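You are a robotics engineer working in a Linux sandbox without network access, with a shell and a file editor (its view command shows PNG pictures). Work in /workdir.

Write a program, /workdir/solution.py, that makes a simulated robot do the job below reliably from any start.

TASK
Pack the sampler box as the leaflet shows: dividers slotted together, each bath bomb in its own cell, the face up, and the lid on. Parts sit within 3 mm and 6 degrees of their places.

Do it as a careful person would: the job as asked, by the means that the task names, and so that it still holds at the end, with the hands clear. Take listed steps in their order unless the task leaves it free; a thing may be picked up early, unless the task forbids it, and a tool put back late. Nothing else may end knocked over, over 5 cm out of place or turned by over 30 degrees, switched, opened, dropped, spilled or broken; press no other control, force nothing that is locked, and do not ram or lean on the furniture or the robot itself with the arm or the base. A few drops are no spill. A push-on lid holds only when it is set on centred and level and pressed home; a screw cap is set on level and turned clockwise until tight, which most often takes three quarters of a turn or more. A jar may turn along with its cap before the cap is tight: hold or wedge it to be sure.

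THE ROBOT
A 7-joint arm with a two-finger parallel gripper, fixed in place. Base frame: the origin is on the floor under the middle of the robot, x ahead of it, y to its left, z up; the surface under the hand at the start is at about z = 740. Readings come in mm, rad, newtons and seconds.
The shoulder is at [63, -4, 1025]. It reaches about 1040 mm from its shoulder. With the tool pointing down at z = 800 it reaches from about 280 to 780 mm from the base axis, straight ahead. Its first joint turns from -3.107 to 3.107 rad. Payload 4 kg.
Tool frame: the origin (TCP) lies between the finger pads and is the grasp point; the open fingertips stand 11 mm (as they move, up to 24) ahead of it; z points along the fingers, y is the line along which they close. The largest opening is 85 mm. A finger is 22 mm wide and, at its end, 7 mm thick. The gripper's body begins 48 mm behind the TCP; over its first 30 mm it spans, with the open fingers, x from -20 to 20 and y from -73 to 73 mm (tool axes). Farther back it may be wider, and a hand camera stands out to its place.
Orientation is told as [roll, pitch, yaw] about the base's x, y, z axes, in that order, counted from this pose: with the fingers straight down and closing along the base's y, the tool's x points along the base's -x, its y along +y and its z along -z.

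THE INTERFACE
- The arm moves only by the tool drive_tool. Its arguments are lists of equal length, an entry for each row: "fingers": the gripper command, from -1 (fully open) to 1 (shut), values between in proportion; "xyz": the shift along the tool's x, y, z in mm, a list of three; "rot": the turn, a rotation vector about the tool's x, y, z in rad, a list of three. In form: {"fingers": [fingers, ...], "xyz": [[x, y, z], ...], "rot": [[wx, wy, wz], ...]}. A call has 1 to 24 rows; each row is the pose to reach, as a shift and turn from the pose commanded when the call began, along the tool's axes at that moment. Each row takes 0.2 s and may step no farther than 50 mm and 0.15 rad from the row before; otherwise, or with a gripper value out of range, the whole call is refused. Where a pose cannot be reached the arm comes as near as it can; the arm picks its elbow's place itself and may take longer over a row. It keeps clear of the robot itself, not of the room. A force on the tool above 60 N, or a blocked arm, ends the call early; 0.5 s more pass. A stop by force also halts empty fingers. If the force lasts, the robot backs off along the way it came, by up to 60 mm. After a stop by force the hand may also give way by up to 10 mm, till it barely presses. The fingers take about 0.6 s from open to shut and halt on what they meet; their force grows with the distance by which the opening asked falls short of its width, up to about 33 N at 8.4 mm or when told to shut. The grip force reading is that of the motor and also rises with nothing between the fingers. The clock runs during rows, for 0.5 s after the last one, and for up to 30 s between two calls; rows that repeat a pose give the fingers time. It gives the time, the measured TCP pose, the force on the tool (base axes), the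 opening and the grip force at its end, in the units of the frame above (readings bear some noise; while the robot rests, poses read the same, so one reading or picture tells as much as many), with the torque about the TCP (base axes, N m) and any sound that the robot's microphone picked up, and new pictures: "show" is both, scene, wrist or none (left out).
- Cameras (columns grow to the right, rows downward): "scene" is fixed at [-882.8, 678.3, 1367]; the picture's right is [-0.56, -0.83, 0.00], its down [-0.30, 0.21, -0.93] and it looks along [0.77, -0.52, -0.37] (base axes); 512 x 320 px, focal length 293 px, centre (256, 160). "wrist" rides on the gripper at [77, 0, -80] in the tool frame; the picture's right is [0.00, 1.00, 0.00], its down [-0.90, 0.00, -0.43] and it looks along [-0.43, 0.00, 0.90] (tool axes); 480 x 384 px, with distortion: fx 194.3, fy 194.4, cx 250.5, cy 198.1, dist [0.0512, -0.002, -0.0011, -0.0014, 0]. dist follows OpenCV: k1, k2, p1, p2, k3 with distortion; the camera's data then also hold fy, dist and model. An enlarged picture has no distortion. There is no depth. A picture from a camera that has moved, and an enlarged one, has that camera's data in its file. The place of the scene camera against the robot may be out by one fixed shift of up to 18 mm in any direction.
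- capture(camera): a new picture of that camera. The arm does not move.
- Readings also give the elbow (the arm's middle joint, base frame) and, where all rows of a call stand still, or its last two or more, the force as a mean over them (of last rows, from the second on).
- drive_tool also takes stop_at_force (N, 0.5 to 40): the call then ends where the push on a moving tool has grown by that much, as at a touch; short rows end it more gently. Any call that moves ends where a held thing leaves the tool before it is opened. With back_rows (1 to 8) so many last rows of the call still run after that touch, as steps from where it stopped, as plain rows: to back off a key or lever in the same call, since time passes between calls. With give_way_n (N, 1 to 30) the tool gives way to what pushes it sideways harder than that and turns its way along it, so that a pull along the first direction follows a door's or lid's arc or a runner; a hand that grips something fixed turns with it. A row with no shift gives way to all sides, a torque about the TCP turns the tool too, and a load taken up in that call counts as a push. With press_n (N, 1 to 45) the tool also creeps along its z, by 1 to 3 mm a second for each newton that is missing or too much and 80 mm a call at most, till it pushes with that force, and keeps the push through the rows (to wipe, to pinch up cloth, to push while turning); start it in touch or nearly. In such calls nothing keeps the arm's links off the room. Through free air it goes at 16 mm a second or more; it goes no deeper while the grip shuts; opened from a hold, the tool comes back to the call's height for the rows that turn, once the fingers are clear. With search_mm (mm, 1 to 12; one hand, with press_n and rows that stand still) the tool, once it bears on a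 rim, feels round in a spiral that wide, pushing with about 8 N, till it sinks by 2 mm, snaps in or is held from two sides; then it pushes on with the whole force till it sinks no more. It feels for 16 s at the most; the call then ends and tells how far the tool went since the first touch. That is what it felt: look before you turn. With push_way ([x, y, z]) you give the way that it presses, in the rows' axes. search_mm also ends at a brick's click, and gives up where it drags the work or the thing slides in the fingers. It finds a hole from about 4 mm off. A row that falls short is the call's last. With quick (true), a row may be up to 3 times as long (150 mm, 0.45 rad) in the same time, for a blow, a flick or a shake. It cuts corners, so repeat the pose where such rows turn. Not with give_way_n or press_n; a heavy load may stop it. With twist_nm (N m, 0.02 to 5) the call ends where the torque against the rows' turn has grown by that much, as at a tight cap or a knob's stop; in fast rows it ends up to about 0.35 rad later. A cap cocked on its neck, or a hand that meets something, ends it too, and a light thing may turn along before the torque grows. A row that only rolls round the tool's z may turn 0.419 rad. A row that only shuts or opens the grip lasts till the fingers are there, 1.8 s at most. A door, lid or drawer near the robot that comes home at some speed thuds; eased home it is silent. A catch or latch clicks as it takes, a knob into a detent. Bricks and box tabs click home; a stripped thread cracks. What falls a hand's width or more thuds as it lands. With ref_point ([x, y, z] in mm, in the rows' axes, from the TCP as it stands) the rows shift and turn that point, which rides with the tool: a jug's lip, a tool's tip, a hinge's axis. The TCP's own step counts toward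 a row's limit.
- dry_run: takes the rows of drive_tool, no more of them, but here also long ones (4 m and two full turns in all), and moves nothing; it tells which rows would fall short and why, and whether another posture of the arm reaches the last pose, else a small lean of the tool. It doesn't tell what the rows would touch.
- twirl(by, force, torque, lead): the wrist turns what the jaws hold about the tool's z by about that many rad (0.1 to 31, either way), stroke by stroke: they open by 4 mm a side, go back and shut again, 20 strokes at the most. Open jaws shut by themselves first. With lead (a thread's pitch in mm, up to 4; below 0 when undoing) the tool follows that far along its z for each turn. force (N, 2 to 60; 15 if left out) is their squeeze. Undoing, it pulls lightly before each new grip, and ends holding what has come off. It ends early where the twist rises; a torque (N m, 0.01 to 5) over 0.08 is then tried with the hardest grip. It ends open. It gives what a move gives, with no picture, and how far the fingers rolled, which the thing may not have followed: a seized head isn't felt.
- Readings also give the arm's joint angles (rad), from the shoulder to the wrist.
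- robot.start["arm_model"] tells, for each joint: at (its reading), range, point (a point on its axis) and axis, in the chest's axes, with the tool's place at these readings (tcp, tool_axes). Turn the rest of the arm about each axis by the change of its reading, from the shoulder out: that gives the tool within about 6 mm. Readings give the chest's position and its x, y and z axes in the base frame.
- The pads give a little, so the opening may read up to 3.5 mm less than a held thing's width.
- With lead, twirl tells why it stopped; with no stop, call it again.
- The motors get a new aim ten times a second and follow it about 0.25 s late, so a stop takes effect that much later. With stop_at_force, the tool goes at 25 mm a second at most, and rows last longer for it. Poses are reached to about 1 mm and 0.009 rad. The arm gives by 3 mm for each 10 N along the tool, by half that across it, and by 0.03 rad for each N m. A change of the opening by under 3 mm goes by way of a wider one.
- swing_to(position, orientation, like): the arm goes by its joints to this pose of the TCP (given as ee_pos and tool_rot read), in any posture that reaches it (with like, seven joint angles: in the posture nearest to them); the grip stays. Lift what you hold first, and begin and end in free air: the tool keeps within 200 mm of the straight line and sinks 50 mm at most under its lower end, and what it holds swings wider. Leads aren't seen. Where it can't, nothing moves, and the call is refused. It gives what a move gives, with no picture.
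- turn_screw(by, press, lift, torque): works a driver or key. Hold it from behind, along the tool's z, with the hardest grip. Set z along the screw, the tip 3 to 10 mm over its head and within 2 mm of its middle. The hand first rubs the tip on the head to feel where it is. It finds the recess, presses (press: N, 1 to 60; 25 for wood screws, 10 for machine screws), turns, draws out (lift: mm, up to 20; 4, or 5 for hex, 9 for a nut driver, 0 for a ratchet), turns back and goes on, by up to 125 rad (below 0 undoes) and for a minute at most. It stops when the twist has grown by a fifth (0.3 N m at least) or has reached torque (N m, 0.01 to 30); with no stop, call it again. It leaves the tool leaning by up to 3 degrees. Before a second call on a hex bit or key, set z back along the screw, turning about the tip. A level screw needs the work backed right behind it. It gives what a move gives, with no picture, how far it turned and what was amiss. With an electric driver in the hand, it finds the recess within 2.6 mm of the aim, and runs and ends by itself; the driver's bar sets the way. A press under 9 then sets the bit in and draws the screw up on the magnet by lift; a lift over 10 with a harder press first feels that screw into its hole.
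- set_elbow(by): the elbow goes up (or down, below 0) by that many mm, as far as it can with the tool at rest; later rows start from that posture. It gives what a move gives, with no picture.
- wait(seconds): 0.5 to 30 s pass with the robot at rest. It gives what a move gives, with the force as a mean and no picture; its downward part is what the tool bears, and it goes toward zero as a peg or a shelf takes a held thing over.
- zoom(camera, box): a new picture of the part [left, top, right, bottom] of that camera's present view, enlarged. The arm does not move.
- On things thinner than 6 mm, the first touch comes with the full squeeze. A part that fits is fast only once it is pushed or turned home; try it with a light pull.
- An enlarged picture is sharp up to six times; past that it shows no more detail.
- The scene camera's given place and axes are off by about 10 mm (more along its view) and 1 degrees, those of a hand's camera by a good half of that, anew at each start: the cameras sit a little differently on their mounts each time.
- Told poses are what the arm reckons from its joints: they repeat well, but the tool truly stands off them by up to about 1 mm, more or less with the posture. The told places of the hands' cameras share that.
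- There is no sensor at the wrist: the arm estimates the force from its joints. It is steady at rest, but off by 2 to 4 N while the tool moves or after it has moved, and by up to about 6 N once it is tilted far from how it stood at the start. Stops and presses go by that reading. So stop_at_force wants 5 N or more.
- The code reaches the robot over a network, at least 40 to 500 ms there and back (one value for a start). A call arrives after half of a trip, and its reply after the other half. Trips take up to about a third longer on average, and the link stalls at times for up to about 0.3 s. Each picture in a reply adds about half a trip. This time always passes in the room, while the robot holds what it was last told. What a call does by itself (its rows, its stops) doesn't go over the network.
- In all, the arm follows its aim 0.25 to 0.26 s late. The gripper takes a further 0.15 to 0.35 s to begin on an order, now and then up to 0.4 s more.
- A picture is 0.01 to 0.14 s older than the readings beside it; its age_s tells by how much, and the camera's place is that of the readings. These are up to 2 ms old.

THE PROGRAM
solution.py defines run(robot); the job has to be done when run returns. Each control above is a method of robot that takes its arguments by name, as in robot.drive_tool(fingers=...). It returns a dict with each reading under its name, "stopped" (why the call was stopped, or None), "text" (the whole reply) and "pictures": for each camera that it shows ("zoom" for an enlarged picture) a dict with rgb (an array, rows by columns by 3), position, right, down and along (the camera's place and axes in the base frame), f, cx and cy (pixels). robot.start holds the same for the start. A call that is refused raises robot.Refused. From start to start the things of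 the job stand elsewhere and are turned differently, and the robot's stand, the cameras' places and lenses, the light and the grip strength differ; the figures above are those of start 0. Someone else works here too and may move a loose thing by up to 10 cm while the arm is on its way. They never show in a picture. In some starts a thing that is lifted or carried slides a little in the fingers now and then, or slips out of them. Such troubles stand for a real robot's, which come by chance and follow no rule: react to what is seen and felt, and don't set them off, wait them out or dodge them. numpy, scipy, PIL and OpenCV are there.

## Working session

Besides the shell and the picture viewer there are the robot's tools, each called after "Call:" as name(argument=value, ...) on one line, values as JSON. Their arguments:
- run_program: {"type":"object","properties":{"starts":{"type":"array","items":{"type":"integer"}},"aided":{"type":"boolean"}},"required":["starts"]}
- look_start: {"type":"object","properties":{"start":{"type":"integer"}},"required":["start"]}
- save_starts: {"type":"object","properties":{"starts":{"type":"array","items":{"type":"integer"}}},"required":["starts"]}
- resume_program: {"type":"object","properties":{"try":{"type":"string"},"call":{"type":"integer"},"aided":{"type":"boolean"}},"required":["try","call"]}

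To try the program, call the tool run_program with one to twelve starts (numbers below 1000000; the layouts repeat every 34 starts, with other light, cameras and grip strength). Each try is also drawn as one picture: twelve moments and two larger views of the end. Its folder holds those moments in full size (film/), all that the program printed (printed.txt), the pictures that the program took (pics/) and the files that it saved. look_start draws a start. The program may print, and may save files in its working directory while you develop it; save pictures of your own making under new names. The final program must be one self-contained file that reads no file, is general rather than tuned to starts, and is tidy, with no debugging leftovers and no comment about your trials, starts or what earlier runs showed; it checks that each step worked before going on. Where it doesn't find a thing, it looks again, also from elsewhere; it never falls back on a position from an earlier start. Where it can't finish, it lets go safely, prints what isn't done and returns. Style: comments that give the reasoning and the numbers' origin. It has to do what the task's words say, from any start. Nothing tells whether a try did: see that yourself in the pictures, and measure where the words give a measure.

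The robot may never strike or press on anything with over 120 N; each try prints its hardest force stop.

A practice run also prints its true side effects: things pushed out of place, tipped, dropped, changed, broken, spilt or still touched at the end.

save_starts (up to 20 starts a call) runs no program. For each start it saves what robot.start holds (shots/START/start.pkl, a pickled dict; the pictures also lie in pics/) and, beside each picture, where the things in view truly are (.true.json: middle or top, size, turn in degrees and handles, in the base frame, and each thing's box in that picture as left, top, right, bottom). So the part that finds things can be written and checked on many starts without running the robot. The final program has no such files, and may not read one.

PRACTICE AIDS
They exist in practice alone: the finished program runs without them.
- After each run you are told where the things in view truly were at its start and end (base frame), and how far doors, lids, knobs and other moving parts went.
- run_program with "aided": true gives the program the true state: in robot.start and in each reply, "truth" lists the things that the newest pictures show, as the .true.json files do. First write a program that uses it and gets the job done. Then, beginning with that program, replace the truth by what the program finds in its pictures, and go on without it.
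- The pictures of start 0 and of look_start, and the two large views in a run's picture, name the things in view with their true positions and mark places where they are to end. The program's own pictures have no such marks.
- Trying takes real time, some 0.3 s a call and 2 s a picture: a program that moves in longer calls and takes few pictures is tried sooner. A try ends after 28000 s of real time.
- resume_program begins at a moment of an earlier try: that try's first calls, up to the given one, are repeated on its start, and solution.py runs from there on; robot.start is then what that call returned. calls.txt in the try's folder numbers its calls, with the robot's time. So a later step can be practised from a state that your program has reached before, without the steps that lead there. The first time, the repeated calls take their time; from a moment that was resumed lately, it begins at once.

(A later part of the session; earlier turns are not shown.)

```bash
cd /workdir && cat src/c_arm.py src/d_job.py
```

```text
# ---------------------------------------------------------------- the arm

def told_pose(reply):
    pose = frame(reply['ee_pos'])
    pose[:3, :3] = Rotation.from_euler('xyz', reply['tool_rot']).as_matrix() * [-1, 1, -1]
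    return pose


class Arm:
    """Straight moves, the grip and the wrist camera; and which poses the arm can take."""

    def __init__(self, robot, eyes):
        self.robot, self.eyes = robot, eyes
        self.reply = start = robot.start
        self.asked = 85.0  # the opening last asked for
        self.lens = start['pictures']['wrist']
        self.seat = inv(self.pose) @ camera_pose(self.lens)
        chest = frame(start['chest position'])
        chest[:3, :3] = np.transpose(start['chest axes'])
        model = start['arm_model']
        joints = apply(chest, np.array(model['point'] + [model['tcp']]))
        self.shoulder = np.r_[joints[0, :2], joints[1, 2]]
        self.upper, self.fore, self.hand = norm(np.diff(joints[[1, 3, 5, 7]], axis=0), axis=1)

    @property
    def pose(self):
        return told_pose(self.reply)

    @property
    def gap(self):
        return self.reply['finger_gap']

    @property
    def holding(self):
        """Whether something keeps the fingers from closing as asked."""
        return self.gap > self.asked + 1.5 and 'left the tool' not in (self.reply.get('stopped') or '')

    @property
    def wound_up(self):
        """Whether joints 1 and 3 have turned far against each other, or the wrist has flipped."""
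        return abs(self.reply['joint angles'][2]) > 1.0 or self.reply['joint angles'][5] < 0

    def azimuth(self, place):
        return np.arctan2(place[..., 1] - self.shoulder[1], place[..., 0] - self.shoulder[0])

    def posture(self, poses):
        """With the elbow up: the margin to the arm's limits (mm or so), and the forearm's spheres."""
        along = poses[:, :3, 2]
        wrist = poses[:, :3, 3] - self.hand * along
        span = norm(wrist - self.shoulder, axis=1, keepdims=True)
        way = (wrist - self.shoulder) / span
        foot = (self.upper ** 2 - self.fore ** 2 + span ** 2) / (2 * span)
        rise = np.sqrt(np.maximum(self.upper ** 2 - foot ** 2, 0))
        elbow = self.shoulder + foot * way + rise * unit(UP - way * way[:, 2:])
        forearm = unit(wrist - elbow)
        bend = np.arccos(np.clip((forearm * along).sum(1), -1, 1))
        hinge = np.cross(forearm, along)
        twist = np.arctan2((hinge * poses[:, :3, 0]).sum(1), -(hinge * poses[:, :3, 1]).sum(1))
        ahead = ((elbow - self.shoulder) * unit(way * [1, 1, 0])).sum(1)
        # Keep off the stretched and the folded elbow, the plumb upper arm, the straight wrist and the
        # last two joints' stops (2.04 and 3.05 rad); the factors make the angles comparable with mm.
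        margin = np.min([self.upper + self.fore - 7 - span[:, 0], span[:, 0] - 290, ahead - 40,
                         200 * (bend - 0.25), 200 * (1.9 - bend), 40 * (2.9 - abs(twist))], 0)
        return margin, wrist[:, None] + np.array([0, 0.3, 0.6, 1])[:, None] * (elbow - wrist)[:, None]

    def line(self, a, b, step, turn):
        """Poses from a (left out) to b.  The heading never passes the last joint's stop."""
        rows = []
        for pose in (a, b):
            angles = Rotation.from_matrix(pose[:3, :3] * [1, -1, -1]).as_euler('ZYX') * [1, -1, 1]
            ahead = self.azimuth(pose[:3, 3])
            angles[0] = ahead + wrap(angles[0] - ahead)
            rows.append(np.r_[pose[:3, 3], angles])
        change = rows[1] - rows[0]
        count = int(max(norm(change[:3]) / step, abs(change[3:]).sum() / turn)) + 1
        return hand_poses(np.linspace(rows[0], rows[1], count + 1)[1:])

    def drive(self, steps, **options):
        """One call of drive_tool; the steps are poses in the tool's present frame."""
        self.reply = self.robot.drive_tool(
            fingers=[1 - self.asked / 42.5] * len(steps), xyz=steps[:, :3, 3].tolist(),
            rot=Rotation.from_matrix(steps[:, :3, :3]).as_rotvec().tolist(), **options)

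    def move(self, *goals, step=40.0, touch=None):
        """Goes straight from goal to goal.  With touch (N), tells whether it met something."""
        corners = [self.pose, *goals]
        path = np.vstack([self.line(a, b, step, 0.13) for a, b in zip(corners, corners[1:])])
        path = np.vstack([path, path[-1:]])  # one row more, for the arm to settle
        for first in range(0, len(path), 24):
            part = path[first:first + 24]
            # Counting from the measured pose takes out the arm's standing error as well.
            self.drive(inv(self.pose) @ part, **({'stop_at_force': touch} if touch else {}))
            if 'left the tool' in (self.reply['stopped'] or ''):
                raise Mishap('it slipped out of the fingers')
            if touch and (self.reply['stopped'] or self.short_of(part[-1])):
                return True
            if self.reply['stopped']:
                raise Bump('the hand was stopped: ' + self.reply['stopped'])
            rest = self.line(self.pose, part[-1], 3, 0.02)
            if self.short_of(part[-1]) and len(rest) < 12 and norm(self.reply['force']) < 10:
                # Rows count from the commanded pose, which a touch leaves beyond the measured one.
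                self.drive(inv(self.pose) @ rest)
            if self.short_of(part[-1]):
                raise Short('the arm fell short of a pose')
        return False

    def short_of(self, goal):
        distance, angle = apart(self.pose, goal)
        return distance > 6 or angle > 0.05

    def drag(self, goal):
        """A short move in touch with something.  The joints' friction swallows up to 2 mm: that is asked for anew."""
        for _ in range(3):
            path = self.line(self.pose, goal, 1.5, 0.05)
            self.drive(inv(self.pose) @ np.vstack([path, path[-1:], path[-1:]]))
            goal = shifted(goal, (self.pose[2, 3] - goal[2, 3]) * UP)  # without pressing ever harder
            distance, angle = apart(self.pose, goal)
            if self.reply['stopped'] or distance < 0.7 and angle < 0.015:
                break

    def step(self, *shifts):
        """Short shifts in the base's axes, counted from the commanded pose, which a push leaves unchanged."""
        self.drive(inv(self.pose) @ np.array([shifted(self.pose, shift) for shift in (*shifts, shifts[-1])]))

    def grip(self, opening):
        self.asked = float(np.clip(opening, 0, 85))
        self.drive(np.tile(np.eye(4), (4, 1, 1)))

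    def swing(self, goal):
        """Goes by the joints into the plain elbow-up posture; for high, free air only."""
        angles = Rotation.from_matrix(goal[:3, :3] * [-1, 1, -1]).as_euler('xyz')
        like = [float(self.azimuth(goal[:3, 3])), 0.2, 0, 1.4, 0, 1.1, 0]
        self.reply = self.robot.swing_to(position=goal[:3, 3].tolist(), orientation=angles.tolist(), like=like)

    def raise_elbow(self):
        """The elbow drifts sideways over many moves; posture() counts on its being up."""
        if abs(self.reply['joint angles'][2]) > 0.4:
            self.reply = self.robot.set_elbow(by=200)

    def look(self, points=None):
        """A wrist picture: the whole view, or enlarged to the part that holds the points."""
        if points is None:
            data = self.robot.capture(camera='wrist')['pictures']['wrist']
        else:
            pixels = to_pixels(self.lens, apply(inv(self.pose @ self.seat @ self.eyes.mount), points))
            size = np.array(self.lens['rgb'].shape[1::-1])
            half = size / 2 * np.clip(((np.ptp(pixels, axis=0) + 8) / size).max(), 0.2, 0.95)
            middle = np.clip((pixels.min(0) + pixels.max(0)) / 2, half, size - half)
            box = np.r_[middle - half, middle + half].round().astype(int).tolist()
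            data = self.robot.zoom(camera='wrist', box=box)['pictures']['zoom']
        return Picture(self.eyes, data, self.pose, self.gap)


# ---------------------------------------------------------------- planning

FOREARM = 55.0  # radius of the forearm and wrist, with some to spare
TRAVEL = 62.0   # lowest point of hand and load on the way: clear of the rim (46) and the bow (47)


class Space:
    """The room that the hand, at one opening and with its load, has among the things."""

    def __init__(self, arm, table, things, gap, load=None):
        self.arm, self.table = arm, table
        self.solids = [solid for thing in things for solid in thing.solids()]
        self.balls = hand_balls(gap)
        if load:
            balls = load.kind.balls
            self.balls = np.vstack([self.balls, np.c_[apply(load.pose, balls[:, :3]), balls[:, 3]]])

    def centres(self, poses):
        return self.balls[:, :3] @ poses[:, :3, :3].transpose(0, 2, 1) + poses[:, None, :3, 3]

    def gaps(self, poses):
        """For each pose: the margin to the arm's limits, then each sphere's distance from the nearest thing."""
        margin, forearm = self.arm.posture(poses)
        centres = np.concatenate([self.centres(poses), forearm], 1)
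        nearest = centres[..., 2] - self.table
        for pose, half, rounding in self.solids:
            out = abs((centres - pose[:3, 3]) @ pose[:3, :3]) - half
            inside = np.minimum(out.max(-1), 0)
            nearest = np.minimum(nearest, norm(np.maximum(out, 0), axis=-1) + inside - rounding)
        return np.c_[margin, nearest - np.r_[self.balls[:, 3], [FOREARM] * 4]]

    def cost(self, poses, shifts):
        """Grows as things come near the poses or their shifted copies; infinite at a touch."""
        gaps = np.min([self.gaps(shifted(poses, shift)) for shift in (0, *shifts)], 0)
        # The camera on the far side leaves the last joint the most freedom.
        twist = wrap(yaw_of(poses) - self.arm.azimuth(poses[:, :3, 3]))
        near = np.exp(-np.maximum(gaps, 0) / 5)
        return np.where(gaps.min(1) < -1, np.inf, 3 * near[:, 0] + 0.3 * near.sum(1) + 0.3 * twist ** 2)

    def raised(self, poses):
        lowest = (self.centres(poses)[..., 2] - self.balls[:, 3]).min(1)
        return shifted(poses, np.maximum(self.table + TRAVEL - lowest, 0)[:, None] * UP)

    def free(self, a, b):
        """Whether the line keeps 8 mm off everything, or as much as its ends do."""
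        gaps = self.gaps(np.vstack([a[None], self.arm.line(a, b, 12, 0.08)]))
        wanted = np.minimum(np.r_[0, [8] * (gaps.shape[1] - 1)], min(gaps[0].min(), gaps[-1].min()) - 1)
        return bool((gaps >= wanted).all())

    def route(self, a, b):
        """Corner poses that lead from a to b: up, across and down, or else by way of others."""
        high = self.raised(np.array([a, b]))
        if self.free(a, high[0]) and self.free(*high) and self.free(high[1], b):
            return [*high, b]
        random = np.random.default_rng(0)
        # Around the straight line, and around the way by a plain pose, where every joint is at ease.
        ahead = self.arm.azimuth(a[:3, 3] + b[:3, 3] - self.arm.shoulder)
        plain = hand_poses([*apply(upright(self.arm.shoulder, ahead), np.array([440, 0, -60])), ahead, 0.2, 0])[0]
        between = np.vstack([self.arm.line(p, q, 5, 0.02) for p, q in ((a, b), (a, plain), (plain, b))])
        vias = between[random.integers(len(between), size=360)]
        spread = random.uniform(0.2, 1, (len(vias), 1))
        vias = shifted(vias, spread * random.normal([0, 0, 50], [130, 130, 90], (len(vias), 3)))
        vias[:, :3, :3] = vias[:, :3, :3] @ Rotation.from_rotvec(
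            spread * random.normal(0, 0.2, (len(vias), 3))).as_matrix()
        vias = self.raised(np.vstack([high, plain[None], vias]))
        vias = vias[self.gaps(vias).min(1) > 8]
        first = [via for via in vias if self.free(a, via)]
        last = [via for via in vias if self.free(via, b)]

        def length(pair):
            return sum(np.dot(apart(p, q), [1, 200]) for p, q in zip((a, *pair), (*pair, b)))

        for pair in sorted(((p, q) for p in first for q in last), key=length)[:1500]:
            if self.free(*pair):
                return [*pair, b]
        raise Mishap('no free way was found for the hand')


def grips(its_kind, lean, hold=None):
    """Hand poses in a part's own frame, one for each heading."""
    poses = hand_poses(grid([0], [0], [0], its_kind.headings, lean[:1], lean[1:]))
    height, short = hold or its_kind.hold
    if not short:  # a leaning fingertip, 22 wide, dips its corner toward what is below
        height += 0.8 * 11 * abs(np.sin(lean[0]))
    return shifted(poses, height * UP - (short + tip_ahead(its_kind.width)) * poses[:, :3, 2])


def misfit(its_kind, turns):
    """The cost of a part's going in with these turns about its axis."""
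    cost = np.where(abs(wrap(turns, its_kind.symmetry)) < 0.01, 0, its_kind.skew)
    # After half a turn the face still matches the box, but not the order of the leaflet's rows.
    return cost + 6 * (its_kind is FACE) * (abs(wrap(turns)) > 0.01)


def into_cell(hands, cell, gap, rises, spare):
    """For each hand pose (box frame) and rise: the shift that fits the fingers into a cell, and their play.

    spare: how far the fingers may sink below a pose and still fit.
    """
    points = finger_edges(gap) @ hands[:, :3, :3].transpose(0, 2, 1) + hands[:, None, :3, 3]
    heights = points[:, None, :, 2] + rises[:, None] - spare
    room = np.empty((2, len(hands), len(rises), 2))
    for axis in (0, 1):
        for k, side in enumerate((-1, 1)):
            face, top = ((WALL, RIM) if cell[axis] == side
                         else ((side * cell[axis] + 0.5) * CELL - 1.5, FLOOR + DIVIDER))
            out = np.where(heights < top, side * points[:, None, :, axis], face - 20)
            room[k, :, :, axis] = face - out.max(2)
    play = room.sum(0)
    margin = np.minimum(play / 2, 0.6)
    shift = np.clip(0, margin - room[0], room[1] - margin)
    return np.dstack([shift, np.broadcast_to(rises, play.shape[:2])]), play.min(2)


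# ---------------------------------------------------------------- the job

TRIES = 8    # for each part
TOUCH = 8    # N; the force reading is off by up to 4 N while the hand moves
DETOUR = 18  # the cost of setting a bath bomb down on the way and taking it anew
NUDGES = 4   # in one try

# How far a pose may be out along and about its own axes, before a fit.
ON_TABLE = (10, 10, 0.3, FIXED, FIXED, 0.1)  # its height is known
LOOSE = (10, 10, 10, 0.05, 0.05, 0.1)

# Survey poses: distance from the shoulder, azimuth and pitch (degrees).  Together they show
# all of the table that the arm reaches, and the leaflet from three sides.
SURVEY = ((430, 5, 18), (600, 25, 30), (430, 45, 18), (600, 65, 30), (430, 85, 18))


def standing(its_kind):
    """The doubt for a part that stands upright; a bath bomb's outline tells nothing of its turn."""
    return 10, 10, its_kind.rest[1], FIXED, FIXED, 0.1 if len(its_kind.yaws) > 1 else FIXED


class Scout:
    """Knows where everything is, gets about among it, and looks for what is not known."""

    def __init__(self, robot):
        self.eyes = Eyes()
        self.arm = Arm(robot, self.eyes)
        self.table = TABLE
        self.box = self.leaflet = None
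        self.home = None      # where the box was first seen
        self.loose = []       # parts that are still to be packed
        self.packed = []      # parts in their places, posed in the box
        self.held = None      # posed in the tool's frame
        self.way_back = None  # where the hand was before it went in close
        self.surveys = 0

    def space(self, gap, without=None, load=None):
        things = [self.leaflet, self.box, *self.loose]
        things += [Thing(spot.kind, self.box.pose @ spot.pose) for spot in self.packed]
        return Space(self.arm, self.table, [t for t in things if t and t is not without], gap, load)

    def travel(self, goal):
        arm, self.way_back = self.arm, None
        space = self.space(max(arm.gap, arm.asked), load=self.held)
        if arm.wound_up:
            high = self.high_pose(480, arm.azimuth(arm.pose[:3, 3]), rad(15))
            with suppress(Short):
                arm.move(*space.route(arm.pose, high), step=28)
            if arm.pose[2, 3] > high[2, 3] - 50:
                arm.swing(high)
        arm.move(*space.route(arm.pose, goal), step=28 if self.held else 44)
        arm.raise_elbow()
        self.way_back = goal

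    def high_pose(self, distance, azimuth, pitch):
        """A pose of the hand 390 above the table, well over the leaflet."""
        x, y, _ = apply(upright(self.arm.shoulder, azimuth), np.array([distance, 0, 0]))
        return hand_poses([x, y, TABLE + 390, azimuth, pitch, 0])[0]

    def views(self, point, distances):
        """Free hand poses that show a point clear of the fingers: poses, costs, lines of sight."""
        choices = grid(every(15), rad([-12, 0, 10, 20, 30, 42, 55]), rad([-20, 0, 20]), rad([-8, -18]), distances)
        poses = hand_poses(np.c_[np.zeros((len(choices), 3)), choices[:, :3]])
        rays = poses[:, :3, 0] * np.sin(choices[:, 3:4]) + poses[:, :3, 2] * np.cos(choices[:, 3:4])
        eyes = point - rays * choices[:, 4:]
        poses = shifted(poses, eyes - poses[:, :3, :3] @ CAMERA)
        space = self.space(max(self.arm.gap, self.arm.asked), load=self.held)
        gaps = space.gaps(poses)
        good = (gaps[:, 0] > 12) & (gaps[:, 1:].min(1) > 15) & (-rays[:, 2] > 0.5)
        good &= ~self.eyes.hidden(eyes[:, None], point + ring(22, 0, 6)).any(1)
        if not good.any():
            raise Mishap('no place was found to look from')
        cost = 3 * np.arccos(-rays[:, 2]) + 2 * abs(choices[:, 2]) - choices[:, 3] + np.log(choices[:, 4])
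        return poses[good], cost[good], rays[good]

    def go_and_see(self, point, distance, like=None):
        """Brings the camera over a point, with the hand turned much as it is or is to be."""
        poses, cost, _ = self.views(point, [distance, 1.3 * distance])
        turn = apart(poses, self.arm.pose if like is None else like)[1]
        self.travel(poses[np.argmin(cost + 0.5 * turn)])

    def survey(self):
        """Pictures of the whole table, each time from elsewhere."""
        turn = (0, -10, 10)[self.surveys % 3]
        self.surveys += 1
        poses = [self.high_pose(distance, rad(azimuth + turn), rad(pitch)) for distance, azimuth, pitch in SURVEY]
        if self.box:
            self.travel(poses[0])
        else:
            with suppress(Short):
                self.arm.move(shifted(self.arm.pose, (poses[0] - self.arm.pose)[2, 3] * UP))
            self.arm.swing(poses[0])
        pictures = []
        for pose in poses:
            self.arm.move(pose)
            pictures.append(self.arm.look())
        return pictures

    def workspace(self):
        """Middle and half width of the square that holds all that the arm can reach of the table."""
        return np.r_[self.arm.shoulder[:2] + [430, 380], self.table], 560

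    def find_furniture(self, pictures):
        """The lid, and then the leaflet.  Gives the pictures with the lid erased: it looks like the leaflet's."""
        pictures = [Picture(self.eyes, picture.data, picture.hand, picture.gap) for picture in pictures]
        middle, radius = self.workspace()
        self.loose, self.eyes.sheet = [], None
        for lid in self.notice(pictures, LID, middle, radius, 1):
            for picture in pictures:
                picture.erase(apply(lid.pose, LID.hull * [1.1, 1.1, 1]))
        # Picture by picture, since some show it from behind.
        matches = [scan([picture], LEAFLET, middle + [150, 150, 0], radius)[0] for picture in pictures]
        score, pose = max(matches, key=lambda match: match[0])
        if score > 0.55:
            showing = [picture for picture, match in zip(pictures, matches) if match[0] > 0.8 * score]
            self.leaflet = Thing(LEAFLET, fit(showing, LEAFLET, pose, ON_TABLE, (14, 10, 6, 4))[0])
        if self.leaflet:
            self.eyes.sheet = self.leaflet.pose @ SHEET
        return pictures

    def find_parts(self, pictures):
        middle, radius = self.workspace()
        for its_kind in (FACE, *ROUND.values()):
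            self.notice(pictures, its_kind, middle, radius, 4)
        # The dividers' rack shares a pan with the lid.  Far from it, hoses look much like
        # them, and so does the print along the foot of the leaflet.
        for lid in [thing for thing in self.loose if thing.kind is LID]:
            for its_kind in (TEAL, GOLD):
                found = self.notice(pictures, its_kind, lid.place, 300, 6)
                found = [thing for thing in found if not self.leaflet
                         or (abs(inv(self.leaflet.pose) @ thing.pose)[:2, 3] > [230, 135]).any()][:2]
                self.loose = [thing for thing in self.loose if thing.kind is not its_kind or thing in found]

    def notice(self, pictures, its_kind, middle, radius, count):
        """Scans for a kind of part and brings the list of loose parts up to date."""
        found = []
        for score, pose in scan(pictures, its_kind, np.r_[middle[:2], self.table + its_kind.rest[0]], radius, count):
            places = [self.box.pose @ spot.pose for spot in self.packed if spot.kind is its_kind]
            if score < its_kind.least or any(apart(pose, place)[0] < 20 for place in places):
                continue
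            same = [t for t in self.loose if t.kind is its_kind and apart(t.pose, pose)[0] < 20]
            thing = same[0] if same else Thing(its_kind, pose)
            thing.pose, thing.score = pose, score
            self.loose += [] if same else [thing]
            found.append(thing)
        return found

    def calibrate(self):
        """Finds the camera's true seat on the hand, and the table's height, from the empty box.

        Views from all sides tell a shift of the camera from a shift of the box, leaning
        views give the heights, near and far ones tell a turn of the camera from a shift.
        """
        poses, _, rays = self.views(self.box.place + FLOOR * UP, [215, 340])
        poses = poses[(rays[:, 2] < -np.cos(rad(27))) & (poses[:, 2, 2] < -np.cos(rad(36)))]
        chosen = [poses[np.argmax(poses[:, 2, 3])]]
        while len(chosen) < 7:
            nearest = np.min([np.dot([1, 200], apart(poses, pose)) for pose in chosen], 0)
            chosen.append(poses[nearest.argmax()])
        chosen.sort(key=lambda pose: wrap(yaw_of(pose) - self.arm.azimuth(self.box.place)))
        sights = []
        for pose in chosen:
            self.travel(pose)
            picture = self.arm.look(self.box.bounds(20))
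            score, pose = scan([picture], BOX, self.box.place, 30)[0]
            pose, share = fit([picture], EMPTY_BOX, pose, LOOSE, (9, 6, 4, 2.5, 1.5, 1.5))
            if share > 0.5:
                points, planes, contrast, _ = find_edges(picture, EMPTY_BOX, pose, 1.5)
                sights.append((picture.told, points, planes @ picture.camera[:3, :3], contrast))
                box = pose
        if len(sights) < 6:
            raise Mishap('the box is not where it was seen')

        def misses(x):
            pose, mount = upright(x[:3], x[3]), frame(x[4:7], x[7:])
            return np.concatenate([(apply(inv(told @ mount) @ pose, points) * planes).sum(1) * contrast
                                   for told, points, planes, contrast in sights])

        x = least_squares(misses, np.r_[box[:3, 3], yaw_of(box), np.zeros(6)], loss='soft_l1', f_scale=0.3,
                          x_scale=[1, 1, 1, 0.01, 1, 1, 1, 0.01, 0.01, 0.01]).x
        if np.percentile(abs(misses(x)), 80) > 1.0:
            raise Mishap('the box moved while it was measured')
        self.box.pose, self.table, self.eyes.mount = upright(x[:3], x[3]), x[2], frame(x[4:7], x[7:])

    def get_bearings(self):
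        pictures = self.survey()
        # Most of what is bright in these pictures is the table.
        self.eyes.neutral = np.median(np.vstack([p.chroma[(p.light > 0.85) & ~p.fingers()] for p in pictures]), 0)
        score, pose = scan(self.find_furniture(pictures), BOX, *self.workspace())[0]
        if score < 0.45:
            raise Mishap('the box was not found')
        self.box = Thing(BOX, pose)
        self.home = self.box.place if self.home is None else self.home
        self.calibrate()
        if norm(self.home - self.box.place) < 25:  # no more than the survey's own error
            self.home = self.box.place
        self.find_parts(self.find_furniture(pictures))

    def measure_box(self, picture):
        """Follows the box by its rim; tells whether it is still about where it was.

        Shoved by over 4, it still fits on two walls of four; then the fit is begun from all around.
        """
        def fit_from(shift):
            return fit([picture], BOX, self.box.pose @ frame(shift), ON_TABLE, (4, 2.5, 1.5, 1.5))

        pose, share = fit_from((0, 0, 0))
        if share < 0.85:
            pose, share = max(map(fit_from, grid([0, -6, 6], [0, -6, 6], [0])), key=lambda result: result[1])
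        if share < 0.68:
            return False
        self.box.pose = upright((*pose[:2, 3], self.table), yaw_of(pose))
        return True

    def look_in_box(self, like=None):
        """A near picture of the box, which is searched for if it has been moved."""
        for distance in (215, 330, 420):
            self.go_and_see(self.box.place + 20 * UP, distance, like)
            picture = self.arm.look(self.box.bounds(10) if distance < 300 else None)
            if self.measure_box(picture) and distance < 300:
                return picture
            score, pose = scan([picture], BOX, self.box.place, 140)[0]
            if score > 0.35:
                # The box looks the same after half a turn: keep to the side that was begun.
                yaw = yaw_of(self.box.pose)
                pose = upright(pose[:3, 3], yaw + wrap(yaw_of(pose) - yaw, np.pi))
                self.box.pose = fit([picture], BOX, pose, ON_TABLE, (9, 6, 4, 2.5))[0]
                self.go_and_see(self.box.place + 20 * UP, 215, like)
                picture = self.arm.look(self.box.bounds(10))
                if self.measure_box(picture):
                    return picture
        raise Mishap('the box was not found again')

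    def search(self, its_kind, place):
        """Looks around a place; someone may have moved a part by 100, or it may have rolled."""
        self.go_and_see(np.r_[place[:2], self.table + 20], 300)
        self.notice([self.arm.look()], its_kind, place, 170, 3)

    def look_all_over(self):
        pictures = self.find_furniture(self.survey())
        self.look_in_box()
        self.find_parts(pictures)

    def cell_of(self, pose):
        """The cell of the box that a pose lies in, or None."""
        place = (inv(self.box.pose) @ pose)[:2, 3]
        return np.round(place / CELL).astype(int) if abs(place).max() < WALL else None

    def trouble(self, thing):
        """For choosing among like parts: a sure match first, and then the one at the handiest distance."""
        if self.cell_of(thing.pose) is not None:
            return -1
        hidden = self.eyes.hidden(thing.place + 400 * UP, thing.place + ring(40, 0, 6)).any()
        unsure = max(1.4 * thing.kind.least - thing.score, 0)
        return abs(norm((thing.place - self.arm.shoulder)[:2]) - 500) + 400 * hidden + 1e4 * unsure

    def find_roll(self, thing, doubtful):
        """Finds how a round bath bomb has rolled, if it shows a crease or is doubted otherwise."""
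        first = self.arm.look(thing.bounds(0))
        depth, axis = find_belt(first, thing.place + 17 * UP)
        if depth < 0.6 and not doubtful:
            return
        # The marbling may mimic a crease.  Seen along the belt, the outline settles that,
        # and shows at which end the flat is.
        poses, cost, rays = self.views(thing.place + 17 * UP, [150, 190])
        self.travel(poses[np.argmin(cost + 15 * abs(rays @ axis) - 5 * norm(rays[:, :2], axis=1))])
        pictures, options = [first, self.arm.look(thing.bounds(6))], []
        ends = [axis @ thing.pose[:3, :3] * side for side in (1, -1)]
        for thing.roll in [np.zeros(3)] + [unit(np.cross(UP, end)) * np.arccos(end[2]) for end in ends]:
            pose, share = fit(pictures, thing.shape, thing.pose, standing(thing.kind))
            options.append((share - 0.05 * thing.roll.any(), pose, thing.roll))
        _, thing.pose, thing.roll = max(options, key=lambda option: option[0])
```

```bash
cd /workdir && cat src/e_pack.py; sed -n 340,399p src/a_shapes.py | tail -25; head -20 src/b_vision.py
```

```text
class Packer(Scout):
    """Moves the parts.  A spot is a part as it is to lie, posed in the box."""

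    def __init__(self, robot):
        super().__init__(robot)
        self.troubles = (Mishap, robot.Refused)
        self.vacated = []    # parts as they stood when they were taken: places known to bear them
        self.held_gap = 0.0  # the opening when the held part was last measured
        self.tries, self.detours, self.nudges = Counter(), Counter(), Counter()  # by spot
        self.errors = {}     # by spot, as last seen; 1 is what is allowed

    # ------------------------------------------------------------ choosing a grip

    def rate_takes(self, thing, hands):
        """Hand poses for taking a part, fitted into its cell if it lies in one, and their costs."""
        its_kind, cell = thing.kind, self.cell_of(thing.pose)
        if its_kind.drops is None or cell is None:
            space = self.space(its_kind.opening, thing)
            return hands, space.cost(hands, (-35 * hands[:, :3, 2], its_kind.lift * UP))
        # Fingers that come down beside their aim shove the bath bomb over, or take it off centre.
        shifts, play = into_cell(inv(self.box.pose) @ hands, cell, its_kind.width + 2.8, np.arange(0, 2.1, 0.5), 0)
        shifts = shifts @ self.box.pose[:3, :3].T
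        aside = abs(shifts @ hands[:, :3, :3])
        cost = np.where((play > -0.3) & (aside[..., :2] < 7).all(2), aside @ [0.3, 1, 2], np.inf)
        hands = shifted(hands, shifts[np.arange(len(hands)), cost.argmin(1)])
        return hands, cost.min(1) + self.space(its_kind.width, thing).cost(hands, (25 * UP, 50 * UP))

    def rate_puts(self, spot, hands, without=None):
        """Hand poses for putting a part in its spot, fitted into its cell if it has one, and their costs."""
        its_kind, extra = spot.kind, 0
        release = max(its_kind.release, self.arm.gap) if self.held else its_kind.release
        if its_kind.drops is not None:
            cell = np.round(spot.place[:2] / CELL)
            shifts, play = into_cell(inv(self.box.pose) @ hands, cell, release, its_kind.drops, 1.2)
            # The scatter of a landing grows with the fall; a shift is an error from the outset.
            cost = (0.6 * (shifts[..., 2] - its_kind.drops[0]) + 2 * (shifts[..., :2] ** 2).sum(2)
                    + np.where(play > 0.5, 4 / np.maximum(play, 0.5), np.inf))
            hands = shifted(hands, shifts[np.arange(len(hands)), cost.argmin(1)] @ self.box.pose[:3, :3].T)
            extra = cost.min(1)
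        return hands, extra + self.space(release, without).cost(hands, (25 * UP, 50 * UP))

    def as_taken(self, thing):
        """The pose from which the hand brings a part upright.

        It undoes a roll by 62 degrees at a time, the angle between a ball's resting
        places, and only where it has room to lean: not in a cell.
        """
        if not thing.roll.any() or self.cell_of(thing.pose) is not None:
            return thing.pose
        return thing.pose @ rolling(unit(thing.roll) * min(norm(thing.roll), rad(62)))

    def plan(self, thing, spot, picture=None):
        """The best grip on a part: the hand's pose (None if there is none), and whether it serves at the spot."""
        its_kind, best = thing.kind, (np.inf, None, False)
        turning = misfit(its_kind, its_kind.headings - its_kind.headings[:, None])
        may_rest = its_kind in ROUND.values() and not thing.handy and self.resting_places(its_kind)
        for lean in sorted(its_kind.leans, key=norm):
            if 6 * norm(lean) > best[0]:
                break
            hands = grips(its_kind, lean)
            takes, cost = self.rate_takes(thing, self.as_taken(thing) @ hands)
            cost += 6 * np.maximum(norm(lean), np.arccos(-takes[:, 2, 2].clip(-1, 1)))
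            if picture and its_kind is FACE:
                cost += self.clutter(picture, takes)
            if thing.roll.any():
                direct = np.full(len(hands), np.inf)
                detour = self.space(its_kind.opening, thing).cost(thing.pose @ hands, [35 * UP]).min()
            else:
                direct = (self.rate_puts(spot, self.box.pose @ spot.pose @ hands, thing)[1] + turning).min(1)
                detour = DETOUR if may_rest else np.inf
            cost += np.minimum(direct, detour)
            if cost.min() < best[0]:
                best = cost.min(), takes[cost.argmin()], direct[cost.argmin()] < detour
        return best[1:]

    def clutter(self, picture, takes):
        """Cost of edges under the fingertips: the face is held below the height of a pan's rim."""
        feet = grid([-11, -5, 0, 5, 11], [25, 28, 31, 34, 37], [tip_ahead(FACE.width)])
        feet = np.array([[apply(take, feet * [1, side, 1]) for side in (1, -1)] for take in takes])
        light = np.nan_to_num(picture.read('light', feet), nan=1.0)
        return 15 * np.ptp(light, axis=2).max(1)

    def hands_at(self, pose):
        """The hand's poses with the held part at a pose, turned every way; and what each turn costs."""
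        turns = self.held.kind.headings
        hands = np.array([pose @ upright((0, 0, 0), turn) @ inv(self.held.pose) for turn in turns])
        return hands, misfit(self.held.kind, turns)

    def aim(self, spot):
        """The best pose of the hand for letting the held part go at its spot."""
        hands, turning = self.hands_at(self.box.pose @ spot.pose)
        hands, cost = self.rate_puts(spot, hands)
        if np.min(cost + turning) == np.inf:
            raise NoRoom('as it is held, the hand finds no room at its place')
        return hands[np.argmin(cost + turning)]

    def resting_places(self, its_kind):
        """Where such a part can be set down: where one like it stood, and nothing stands now."""
        return [old for old in self.vacated if old.kind.hold == its_kind.hold
                and all(norm(old.place - thing.place) > 30 for thing in self.loose)]

    # ------------------------------------------------------------ taking a part

    def examine(self, thing, spot):
        """Measures a loose part from near by; gives the picture, or None if the part is not there."""
        its_kind, thing.roll = thing.kind, np.zeros(3)
        thing.score = 0  # till it is seen anew, others of its kind come first
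        self.go_and_see(thing.place + 18 * UP, 170 + 0.5 * abs(its_kind.hull).max(), self.plan(thing, spot)[0])
        picture = self.arm.look(thing.bounds(22))
        if thing in self.notice([picture], its_kind, thing.place, 24, 2):
            thing.pose, share = fit([picture], its_kind, thing.pose, standing(its_kind))
            if share > 0.5:
                self.find_turn(thing, spot, picture, doubtful=self.tries[spot] > 1)
                return picture
        self.loose.remove(thing)
        self.search(its_kind, thing.place)
        return None

    def find_turn(self, thing, spot, picture, doubtful=False):
        """Adds what a bath bomb's outline does not tell: how it is turned."""
        if thing.kind is FACE:
            pose = turn_face(picture, thing.pose)
            if pose is None:
                raise Mishap('its face does not show')
            thing.pose = pose
        elif thing.kind in ROUND.values():
            thing.pose = upright(thing.place, yaw_of(self.box.pose))  # so that grips line up with the cells
            if self.detours[spot] < 6:
                self.find_roll(thing, doubtful)

    def find(self, spot):
        """A loose part for a spot, and a near picture of it."""
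        for surveyed in (False, True):
            for _ in range(4):
                things = [thing for thing in self.loose if thing.kind is spot.kind]
                if not things:
                    break
                thing = min(things, key=self.trouble)
                picture = self.examine(thing, spot)
                if picture:
                    return thing, picture
            if not surveyed:
                self.look_all_over()
        raise Mishap('it was not found')

    def pick(self, thing, spot, picture):
        """Takes a part and lifts it; tells whether the grip serves at the spot."""
        arm, its_kind = self.arm, thing.kind
        take, direct = self.plan(thing, spot, picture)
        if take is None:
            thing.score = 0  # another of its kind, if there is one, is tried next
            raise NoRoom('the hand finds no room for it')
        in_box = self.cell_of(thing.pose) is not None
        in_cell = in_box and its_kind.drops is not None
        back = UP if in_cell else -take[:3, 2]
        opening = arm.asked = its_kind.width + 2.8 if in_cell else its_kind.opening
        self.travel(shifted(take, 35 * back))
        # A last look: it shows that the part is still there, and its height by parallax.
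        second = arm.look(thing.bounds(10))
        pose, share = fit([picture, second], thing.shape, thing.pose, standing(its_kind), (4, 2.5, 1.5, 1.5))
        if share < (0.55 if its_kind in ROUND.values() and self.tries[spot] == 1 else 0.3):
            raise Mishap('it does not lie as it was seen')
        if not in_cell:
            # What need not go into a cell is taken by its middle, for a surer hold.
            take = pose @ inv(thing.pose) @ take @ frame(0 * UP if direct else 4 * UP)
        thing.pose = pose
        arm.move(shifted(take, 25 * back), take, step=5, touch=TOUCH)
        if apart(arm.pose, take)[0] > 2.5:
            raise Bump('the fingers met something on the way to it')
        arm.grip(its_kind.squeeze)
        for _ in range(3):
            if its_kind not in ROUND.values() or in_cell or not arm.holding or arm.gap > its_kind.width - 1:
                break
            # Held where it is this narrow, it is squeezed out of the fingers.  The hand
            # rides up on it meanwhile, which accounts for a third of the narrowness.
            lower = min(0.67 * (its_kind.width - arm.gap) / TAPER, 2.5)
            arm.grip(opening)
            arm.step(lower * take[:3, 2])
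            arm.grip(its_kind.squeeze)
        if not arm.holding or abs(arm.gap - its_kind.width) > 6:
            arm.grip(opening)
            raise Mishap('the fingers missed it')
        self.loose.remove(thing)
        self.vacated += [] if in_box else [thing]
        self.held, self.held_gap = Thing(its_kind, inv(arm.pose) @ self.as_taken(thing)), arm.gap
        self.held.pose[1, 3] -= apply(self.held.pose, its_kind.hold[0] * UP)[1]  # the fingers centre it
        self.way_back, take = None, arm.pose
        arm.move(shifted(take, (its_kind.entry if in_box else its_kind.lift) * UP), step=8)
        if not arm.holding:
            raise Mishap('it slipped out of the fingers')
        if its_kind in ROUND.values() and not in_box and arm.gap < min(self.held_gap, its_kind.width) - 2:
            # It would not stay in the fingers for the whole way.
            arm.move(shifted(take, (self.held_gap - arm.gap) / TAPER * UP), step=4, touch=TOUCH)
            self.let_go(thing.pose, opening)
            raise Mishap('it slid in the fingers')
        return direct

    def measure_held(self, picture):
        """Finds how the part sits in the fingers: it may have slid along the pads."""
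        held, hand = self.held, self.arm.pose
        if held.kind in ROUND.values():
            # The camera looks at it aslant and mixes up x and z.  The opening does not.
            held.pose[2, 3] += (self.held_gap - self.arm.gap) / TAPER
            self.held_gap = self.arm.gap
        pose, share = fit([picture], held.kind, hand @ held.pose, held.kind.play, axes=hand[:3, :3])
        if share < 0.3:
            raise Mishap('it is not seen in the fingers')
        held.pose = inv(hand) @ pose

    # ------------------------------------------------------------ putting it down

    def let_go(self, pose, *openings):
        """Opens the fingers and lifts them off; gives the part, which is taken to come to rest at the pose."""
        thing, self.held = Thing(self.held.kind, pose), None
        self.loose.append(thing)
        for opening in openings:
            self.arm.grip(opening)
        self.arm.move(shifted(self.arm.pose, 35 * UP), step=8)
        return thing

    def set_aside(self):
        """Sets the held part down where the hand can come at it upright."""
        its_kind, options = self.held.kind, []
        space = self.space(its_kind.opening)
        for old in self.resting_places(its_kind):
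            hands, turning = self.hands_at(old.pose)
            again = space.cost(old.pose @ grips(its_kind, np.zeros(2)), [35 * UP]).min()
            # Where a ball had rolled to, it may have leant on something.
            cost = space.cost(hands, [35 * UP]) + turning + min(again, 100) + 5 * old.roll.any()
            options.append((cost.min(), hands[cost.argmin()]))
        cost, goal = min(options, key=lambda option: option[0], default=(np.inf, None))
        if cost == np.inf:
            raise Mishap('no place was found to set it down')
        self.travel(shifted(goal, (its_kind.lift + 10) * UP))
        self.arm.move(shifted(goal, (1.5 if its_kind in ROUND.values() else -1) * UP), step=4, touch=TOUCH)
        if self.arm.pose[2, 3] - goal[2, 3] > 6:
            raise Bump('something is in the way where it was to be set down')
        self.let_go(goal @ self.held.pose, its_kind.opening).handy = True

    def level(self):
        """A divider that met something has pivoted in the fingers: stands it across a corner of the rim."""
        corners = [self.hands_at(self.box.pose @ upright((0, 0, 0), turn) @ upright((40, 40, RIM), -np.pi / 4))[0]
                   for turn in every(90)]
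        hands = np.vstack(corners)
        goal = hands[self.space(self.arm.gap).cost(hands, [25 * UP]).argmin()]
        self.travel(shifted(goal, 25 * UP))
        self.arm.move(shifted(goal, -8 * UP), step=2, touch=2.5 * TOUCH)
        self.held.pose = inv(shifted(goal, (self.arm.pose[2, 3] - goal[2, 3]) * UP)) @ goal @ self.held.pose
        self.arm.move(self.way_back, step=8)

    def put(self, spot):
        """Brings the held part to its spot and lets it go; gives it."""
        arm, its_kind = self.arm, spot.kind
        # A teal divider is measured over the box's middle, where its end is clear of the teal guides.
        aside = self.box.pose[:3, :3] @ (spot.place * [0, -1, 0]) * (its_kind is TEAL)
        self.travel(shifted(self.aim(spot), aside + (its_kind.entry + 16) * UP))
        picture = arm.look()
        self.measure_held(picture)
        if its_kind is not LID and not self.measure_box(picture):
            self.look_in_box()
            raise Mishap('the box had been moved')
        goal = self.aim(spot)
        path = [shifted(goal, height * UP) for height in (its_kind.entry, 7.5)]
        if its_kind in ROUND.values():
            # The fingers' spines pass the rim with 1.5 more to spare.
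            inward = self.box.pose[:3, :3] @ (spot.place * [-1.5, -1.5, 0] / CELL)
            path = [shifted(pose, inward) for pose in path] + path[1:]
< truncated lines 270-277 >
...in')
        if its_kind is LID and not arm.move(shifted(goal, -14 * UP), step=1.5, touch=1.5 * TOUCH):
            raise Mishap('the box was not felt under it')
        # Open wide enough to drop a ball, the fingers may jam in its cell and would lift the box.
        openings = (arm.gap + 4, arm.gap + 0.8) if its_kind in ROUND.values() else (its_kind.release,)
        return self.let_go(self.box.pose @ spot.pose, *openings)

    def press(self, spot):
        """Presses a divider home with shut fingers; tells how high it stands above its place."""
        arm = self.arm
        goal = arm.pose
        top = apply(self.box.pose @ spot.pose, DIVIDER * UP)
        goal[:3, 3] = top - tip_ahead(0) * goal[:3, 2] + 11 * abs(goal[2, 0]) * UP
        arm.grip(0)
        arm.move(shifted(goal, 6 * UP), shifted(goal, -4 * UP), step=2, touch=TOUCH)
        height = arm.pose[2, 3] - goal[2, 3]
        arm.move(shifted(arm.pose, 20 * UP), step=10)
        return height

    def plan_nudge(self, thing, way):
        """The opening, and the hand's pose on top of a bath bomb, for dragging it that way in its cell."""
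        its_kind, cell, options = thing.kind, self.cell_of(thing.pose), []
        height, radius = its_kind.dome
        for opening in its_kind.spreads:
            hold = height, np.sqrt(radius ** 2 - opening ** 2 / 4)
            hands = thing.pose @ np.vstack([grips(its_kind, lean, hold) for lean in its_kind.leans if norm(lean) < 0.5])
            # The rear fingertip pushes best about 32 degrees down from the top.
            angle = np.arcsin(opening / 2 / radius) + hands[:, :3, 2] @ unit(way)
            # Across the line between the fingertips a ball only rocks, so that line has to point the way.
            cost = (8 * abs(angle - rad(32)) + 2 * abs(hands[:, :3, 0] @ way)
                    + 8 * np.arccos(-hands[:, 2, 2].clip(-1, 1)))
            for ends in (shifted(hands, way), hands):
                shifts, play = into_cell(inv(self.box.pose) @ ends, cell, opening, np.zeros(1), 3)
                cost += np.where(play[:, 0] > 0, 2 * norm(shifts[:, 0], axis=1), np.inf)
            starts = shifted(hands, shifts[:, 0] @ self.box.pose[:3, :3].T)
            cost += self.space(opening, thing).cost(starts, [25 * UP])
            options.append((cost.min(), opening, hands[cost.argmin()], starts[cost.argmin()]))
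        cost, opening, hand, start = min(options, key=lambda option: option[0])
        if cost == np.inf:
            raise NoRoom('the hand finds no room to nudge it')
        return opening, hand, start

    def nudge(self, thing, spot, slack):
        """Sets both fingertips on top of a bath bomb in its cell, and drags it toward its place.

        slack: how much further than it the hand is to shift and turn.  Gives the hand's shift and turn.
        """
        arm, place = self.arm, self.box.pose @ spot.pose
        way = (place[:3, 3] - thing.place) * [1, 1, 0]
        way = unit(way) * min(norm(way) + min(slack[0], 1.5 * norm(way)), 6)  # a cell has no room for more
        turn = wrap(yaw_of(place) - yaw_of(thing.pose), np.pi) * (spot.kind is FACE)
        turn = np.clip(turn + np.clip(turn, -slack[1], slack[1]), -0.45, 0.45)
        arm.asked, hand, start = self.plan_nudge(thing, way)
        self.travel(shifted(start, 25 * UP))
        arm.move(shifted(start, 5 * UP), shifted(start, -6 * UP), step=2, touch=6)
        arm.step(-spot.kind.bite * UP)
        goal = upright(thing.place + way, yaw_of(thing.pose) + turn) @ inv(thing.pose) @ hand
        goal[2, 3] = arm.pose[2, 3]
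        arm.drag(goal)
        arm.step(4 * UP, 10 * UP, 25 * UP)
        return way, turn

    def box_astray(self):
        """The way back for a box that was moved from its first place, or stands at the edge of reach; or None."""
        out = (self.home - self.arm.shoulder) * [1, 1, 0]
        way = (self.home - self.box.place) * [1, 1, 0] - 20 * unit(out) * (norm(out) > 660)
        return way if norm(way) > 10 else None

    def slide_box(self, way):
        """Pinches the top 8 mm of a wall like a divider, above the contents, and slides the box."""
        arm = self.arm
        wall = upright((0, WALL + 1.5, RIM - 8 - TEAL.hold[0]))
        hands = np.vstack([self.box.pose @ upright((0, 0, 0), turn) @ wall @ grips(TEAL, np.zeros(2))
                           for turn in every(90)])
        cost = self.space(TEAL.release).cost(hands, [25 * UP]) + self.space(TEAL.release).cost(
            shifted(hands, way + 25 * UP), [])
        if cost.min() == np.inf:
            raise Mishap('the hand finds no room at the box')
        arm.asked, take = TEAL.release, hands[cost.argmin()]
        self.travel(shifted(take, 25 * UP))
        if arm.move(take, step=3, touch=TOUCH):
            raise Mishap('the fingers met something on the way to the wall')
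        arm.grip(0)
        self.way_back = None
        if arm.holding:
            arm.move(shifted(take, way), step=4, touch=2 * TOUCH)
            self.box.pose = shifted(self.box.pose, (arm.pose - take)[:3, 3] * [1, 1, 0])
        arm.grip(TEAL.release)
        arm.move(shifted(arm.pose, 25 * UP), step=8)
        self.look_in_box()

    # ------------------------------------------------------------ checking and trying again

    def locate(self, spot):
        """From where the hand is: the pose of the part at a spot (None if it is not there), and the picture."""
        its_kind, place = spot.kind, self.box.pose @ spot.pose
        doubt = (LOOSE if its_kind is LID else (5, 5, 0.3, FIXED, FIXED, FIXED) if its_kind.drops is not None
                 else (0.5, 5, 1.5, FIXED, FIXED, 0.05))
        picture = self.arm.look(Thing(its_kind, place).bounds(12))
        pose, share = fit([picture], its_kind, place, doubt, (8, 6, 4, 2.5, 1.5))
        return pose if share > 0.4 else None, picture

    def error(self, spot, pose):
        """How far a part is off its spot, as a share of the 3 mm and 6 degrees that are allowed."""
        off = inv(self.box.pose @ spot.pose) @ pose
        if spot.kind is LID:
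            # Level and this low, it can only be around the box, which it may have shoved a little.
            return 0 if abs(off[2, 3]) < 3 and tilt_of(off) < rad(2.5) and norm(off[:2, 3]) < 10 else np.inf
        return max(norm(off[:2, 3]) / 3, abs(wrap(yaw_of(off), np.pi)) / rad(6))

    def check(self, thing, spot):
        """Books a part as packed once it is seen to lie well; a bath bomb is nudged till it does."""
        slack, way, turn = (0.5, rad(3)), None, 0
        for nudges in range(NUDGES + 1):
            if spot.kind is LID:
                self.go_and_see(self.box.place + 50 * UP, 230)
            else:
                self.look_in_box()
            pose, picture = self.locate(spot)
            if pose is None:
                raise Mishap('it is not in its place')
            before, thing.pose = thing.pose, pose
            self.find_turn(thing, spot, picture)
            if thing.roll.any():
                raise Mishap('it has rolled over')
            if nudges:
                # It rocks or slips before it follows.  By as much as it fell behind, the hand goes further.
                slack = np.clip([(before[:3, 3] + way - thing.place) @ unit(way),
                                 wrap(yaw_of(before) + turn - yaw_of(thing.pose)) * np.sign(turn)], 0, [3, rad(7)])
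            # The pictures are good to 0.15 of what is allowed.  The more nudges fail, the less is asked.
            self.errors[spot] = self.error(spot, thing.pose)
            if self.errors[spot] < (0.85 if spot.kind.drops is None else 0.6 + 0.03 * self.nudges[spot]):
                self.loose.remove(thing)
                self.packed.append(spot)
                return
            if spot.kind.drops is None or nudges == NUDGES:
                raise Mishap('it lies off its place')
            self.nudges[spot] += 1
            way, turn = self.nudge(thing, spot, slack)

    def look_over_contents(self):
        """Before the lid hides them: tells whether the bath bombs still lie well, and books the others as loose."""
        self.look_in_box()
        count = len(self.packed)
        for spot in [spot for spot in self.packed if spot.kind.drops is not None]:
            pose, picture = self.locate(spot)
            if pose is not None and spot.kind is FACE:
                pose = turn_face(picture, pose)
            if pose is None or self.error(spot, pose) > max(0.8, self.errors[spot] + 0.15):
                self.packed.remove(spot)
                self.loose.append(Thing(spot.kind, self.box.pose @ spot.pose))
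                self.tries[spot] = 0
        return len(self.packed) == count

    def pack(self, spot):
        """One try at one part."""
        self.tries[spot] += 1
        if spot.kind is LID and self.tries[spot] <= 3 and not self.held and not self.look_over_contents():
            return
        while not self.held:
            thing, picture = self.find(spot)
            in_its_cell = (spot.kind.drops is not None and not thing.roll.any()
                           and apart(thing.pose, self.box.pose @ spot.pose)[0] < 12)
            if in_its_cell and self.tries[spot] % 3:  # every third try takes it out instead
                return self.check(thing, spot)
            if not self.pick(thing, spot, picture):
                self.detours[spot] += 1
                self.set_aside()
        thing = self.put(spot)
        if spot.kind in (TEAL, GOLD) and self.press(spot) > 2.5:
            raise Mishap('it stands too high')
        self.check(thing, spot)

    def recover(self, trouble, tries):
        """Gets the hand clear after a mishap, and finds out anew what may have been wrong."""
        arm, lost = self.arm, None
        if self.held and not arm.holding:
            lost, self.held = Thing(self.held.kind, arm.pose @ self.held.pose), None
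        if self.way_back is not None:
            arm.move(self.way_back, step=10)
        if lost:
            self.search(lost.kind, lost.place)
        elif isinstance(trouble, NoRoom) and self.box_astray() is not None:
            if self.held:
                self.set_aside()
            self.look_in_box()
            self.slide_box(self.box_astray())
        elif self.held and self.held.kind in (TEAL, GOLD):
            self.level()
        elif self.held and (self.held.kind is LID or tries % 2 == 0):
            self.set_aside()
            self.look_in_box()
        elif not self.held and self.tries and (isinstance(trouble, Bump) or tries % 3 == 0):
            self.look_all_over()

    def attempt(self, name, action, *arguments):
        """Does something till it works; tells whether it did."""
        for tries in range(1, TRIES + 1):
            try:
                action(*arguments)
                return True
            except self.troubles as trouble:
                print(f'{name}: {trouble}')
                try:
                    self.recover(trouble, tries)
                except self.troubles as further:
                    print(f'{name}: {further}')
        return False

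    def next_spot(self):
        """Of the first step that is not done, the part that is the least trouble to get."""
        def trouble(spot):
            return min((self.trouble(thing) for thing in self.loose if thing.kind is spot.kind), default=1e4)

        for step in STEPS:
            spots = [spot for spot in step if spot not in self.packed]
            if spots:
                return min(spots, key=trouble)
        return None

    def lay_down(self):
        """Lowers the held part till something bears it, and lets it go."""
        arm = self.arm
        arm.move(shifted(arm.pose, (self.table - arm.pose[2, 3]) * UP), step=5, touch=TOUCH)
        self.let_go(arm.pose @ self.held.pose, self.held.kind.release)

    def finish(self):
        while self.next_spot():
            spot = self.next_spot()
            if not self.attempt(spot.kind.name, self.pack, spot):
                break
        for put_down in (self.set_aside, self.lay_down):
            try:
                if self.held:
                    put_down()
            except self.troubles as trouble:
                print(f'letting go: {trouble}')
        missing = [spot.kind.name for step in STEPS for spot in step if spot not in self.packed]
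        missing += [f'{spot.kind.name} (lies off its place)' for spot in self.packed if self.errors[spot] > 1]
        missing += [f'{spot.kind.name} (may lie on its side)' for spot in self.packed if self.detours[spot] >= 6]
        print('Not done: ' + ', '.join(missing) if missing else 'The box is packed.')


def run(robot):
    packer = Packer(robot)
    if packer.attempt('getting the bearings', packer.get_bearings):
        packer.finish()
    else:
        print('Not done: nothing is packed.')
    def outer(half, thickness, first):
        edge = np.vstack([grid([-half, half], [0], np.arange(0, 30)),
                          grid(np.linspace(-half, half, 7), [0], [0])])
        return (edge + [0, gap / 2 + thickness, first - tip_ahead(gap)]) * [1, 1, -1]

    finger = np.vstack([outer(11, 7, 0), outer(6.7, 10.7, 5.8), outer(6.7, 13.9, 8)])
    return np.vstack([finger, finger * [1, -1, 1]])


def finger_balls(gap, side):
    """Spheres (x, y, z, radius; tool frame) for one finger: pad, spine and linkage."""
    y, tip = gap / 2, tip_ahead(gap)
    pad = grid([-7.5, 7.5], [y + 3.5], tip - np.array([3.5, 14, 25]), [3.5])
    spine = grid([0], [y + 7], tip - np.array([13, 24]), [7])
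    links = [[0, y + 10, tip - 42, 14], [0, y + 20, tip - 57, 15],
             [0, 53, -65, 20], [0, 25, -68, 22]]
    return np.vstack([pad, spine, links]) * [1, side, 1, 1]


def hand_balls(gap):
    """The whole hand: fingers, body, camera and cable plug, the last three with 3 mm to spare."""
    body = [[0, 48, -88, 21], [0, -48, -88, 21], [62, 25, -155, 27], [62, -25, -155, 27],
            [82, 0, -92, 31], [55, 0, -105, 23], [-50, 0, -118, 27]]
    return np.vstack([finger_balls(gap, 1), finger_balls(gap, -1), body,
                      grid([0], [0], range(-105, -320, -35), [49])])


# ---------------------------------------------------------------- pictures

class Eyes:
    """What all pictures share: the camera's true seat, the table's colour, the leaflet."""

    def __init__(self):
        self.mount = np.eye(4)   # true camera in the frame of the told one
        self.neutral = np.zeros(2, np.float32)
        self.sheet = None        # pose of the leaflet's sheet, which hides things

    def hidden(self, eye, points):
        """Whether the sheet stands between the eye and the points."""
        if self.sheet is None:
            return np.zeros(np.broadcast(eye, points).shape[:-1], bool)
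        to_sheet = inv(self.sheet)
        a, b = apply(to_sheet, eye), apply(to_sheet, points)
        share = a[..., 2:] / (a[..., 2:] - b[..., 2:] + 1e-9)
        hit = a + share * (b - a)
```

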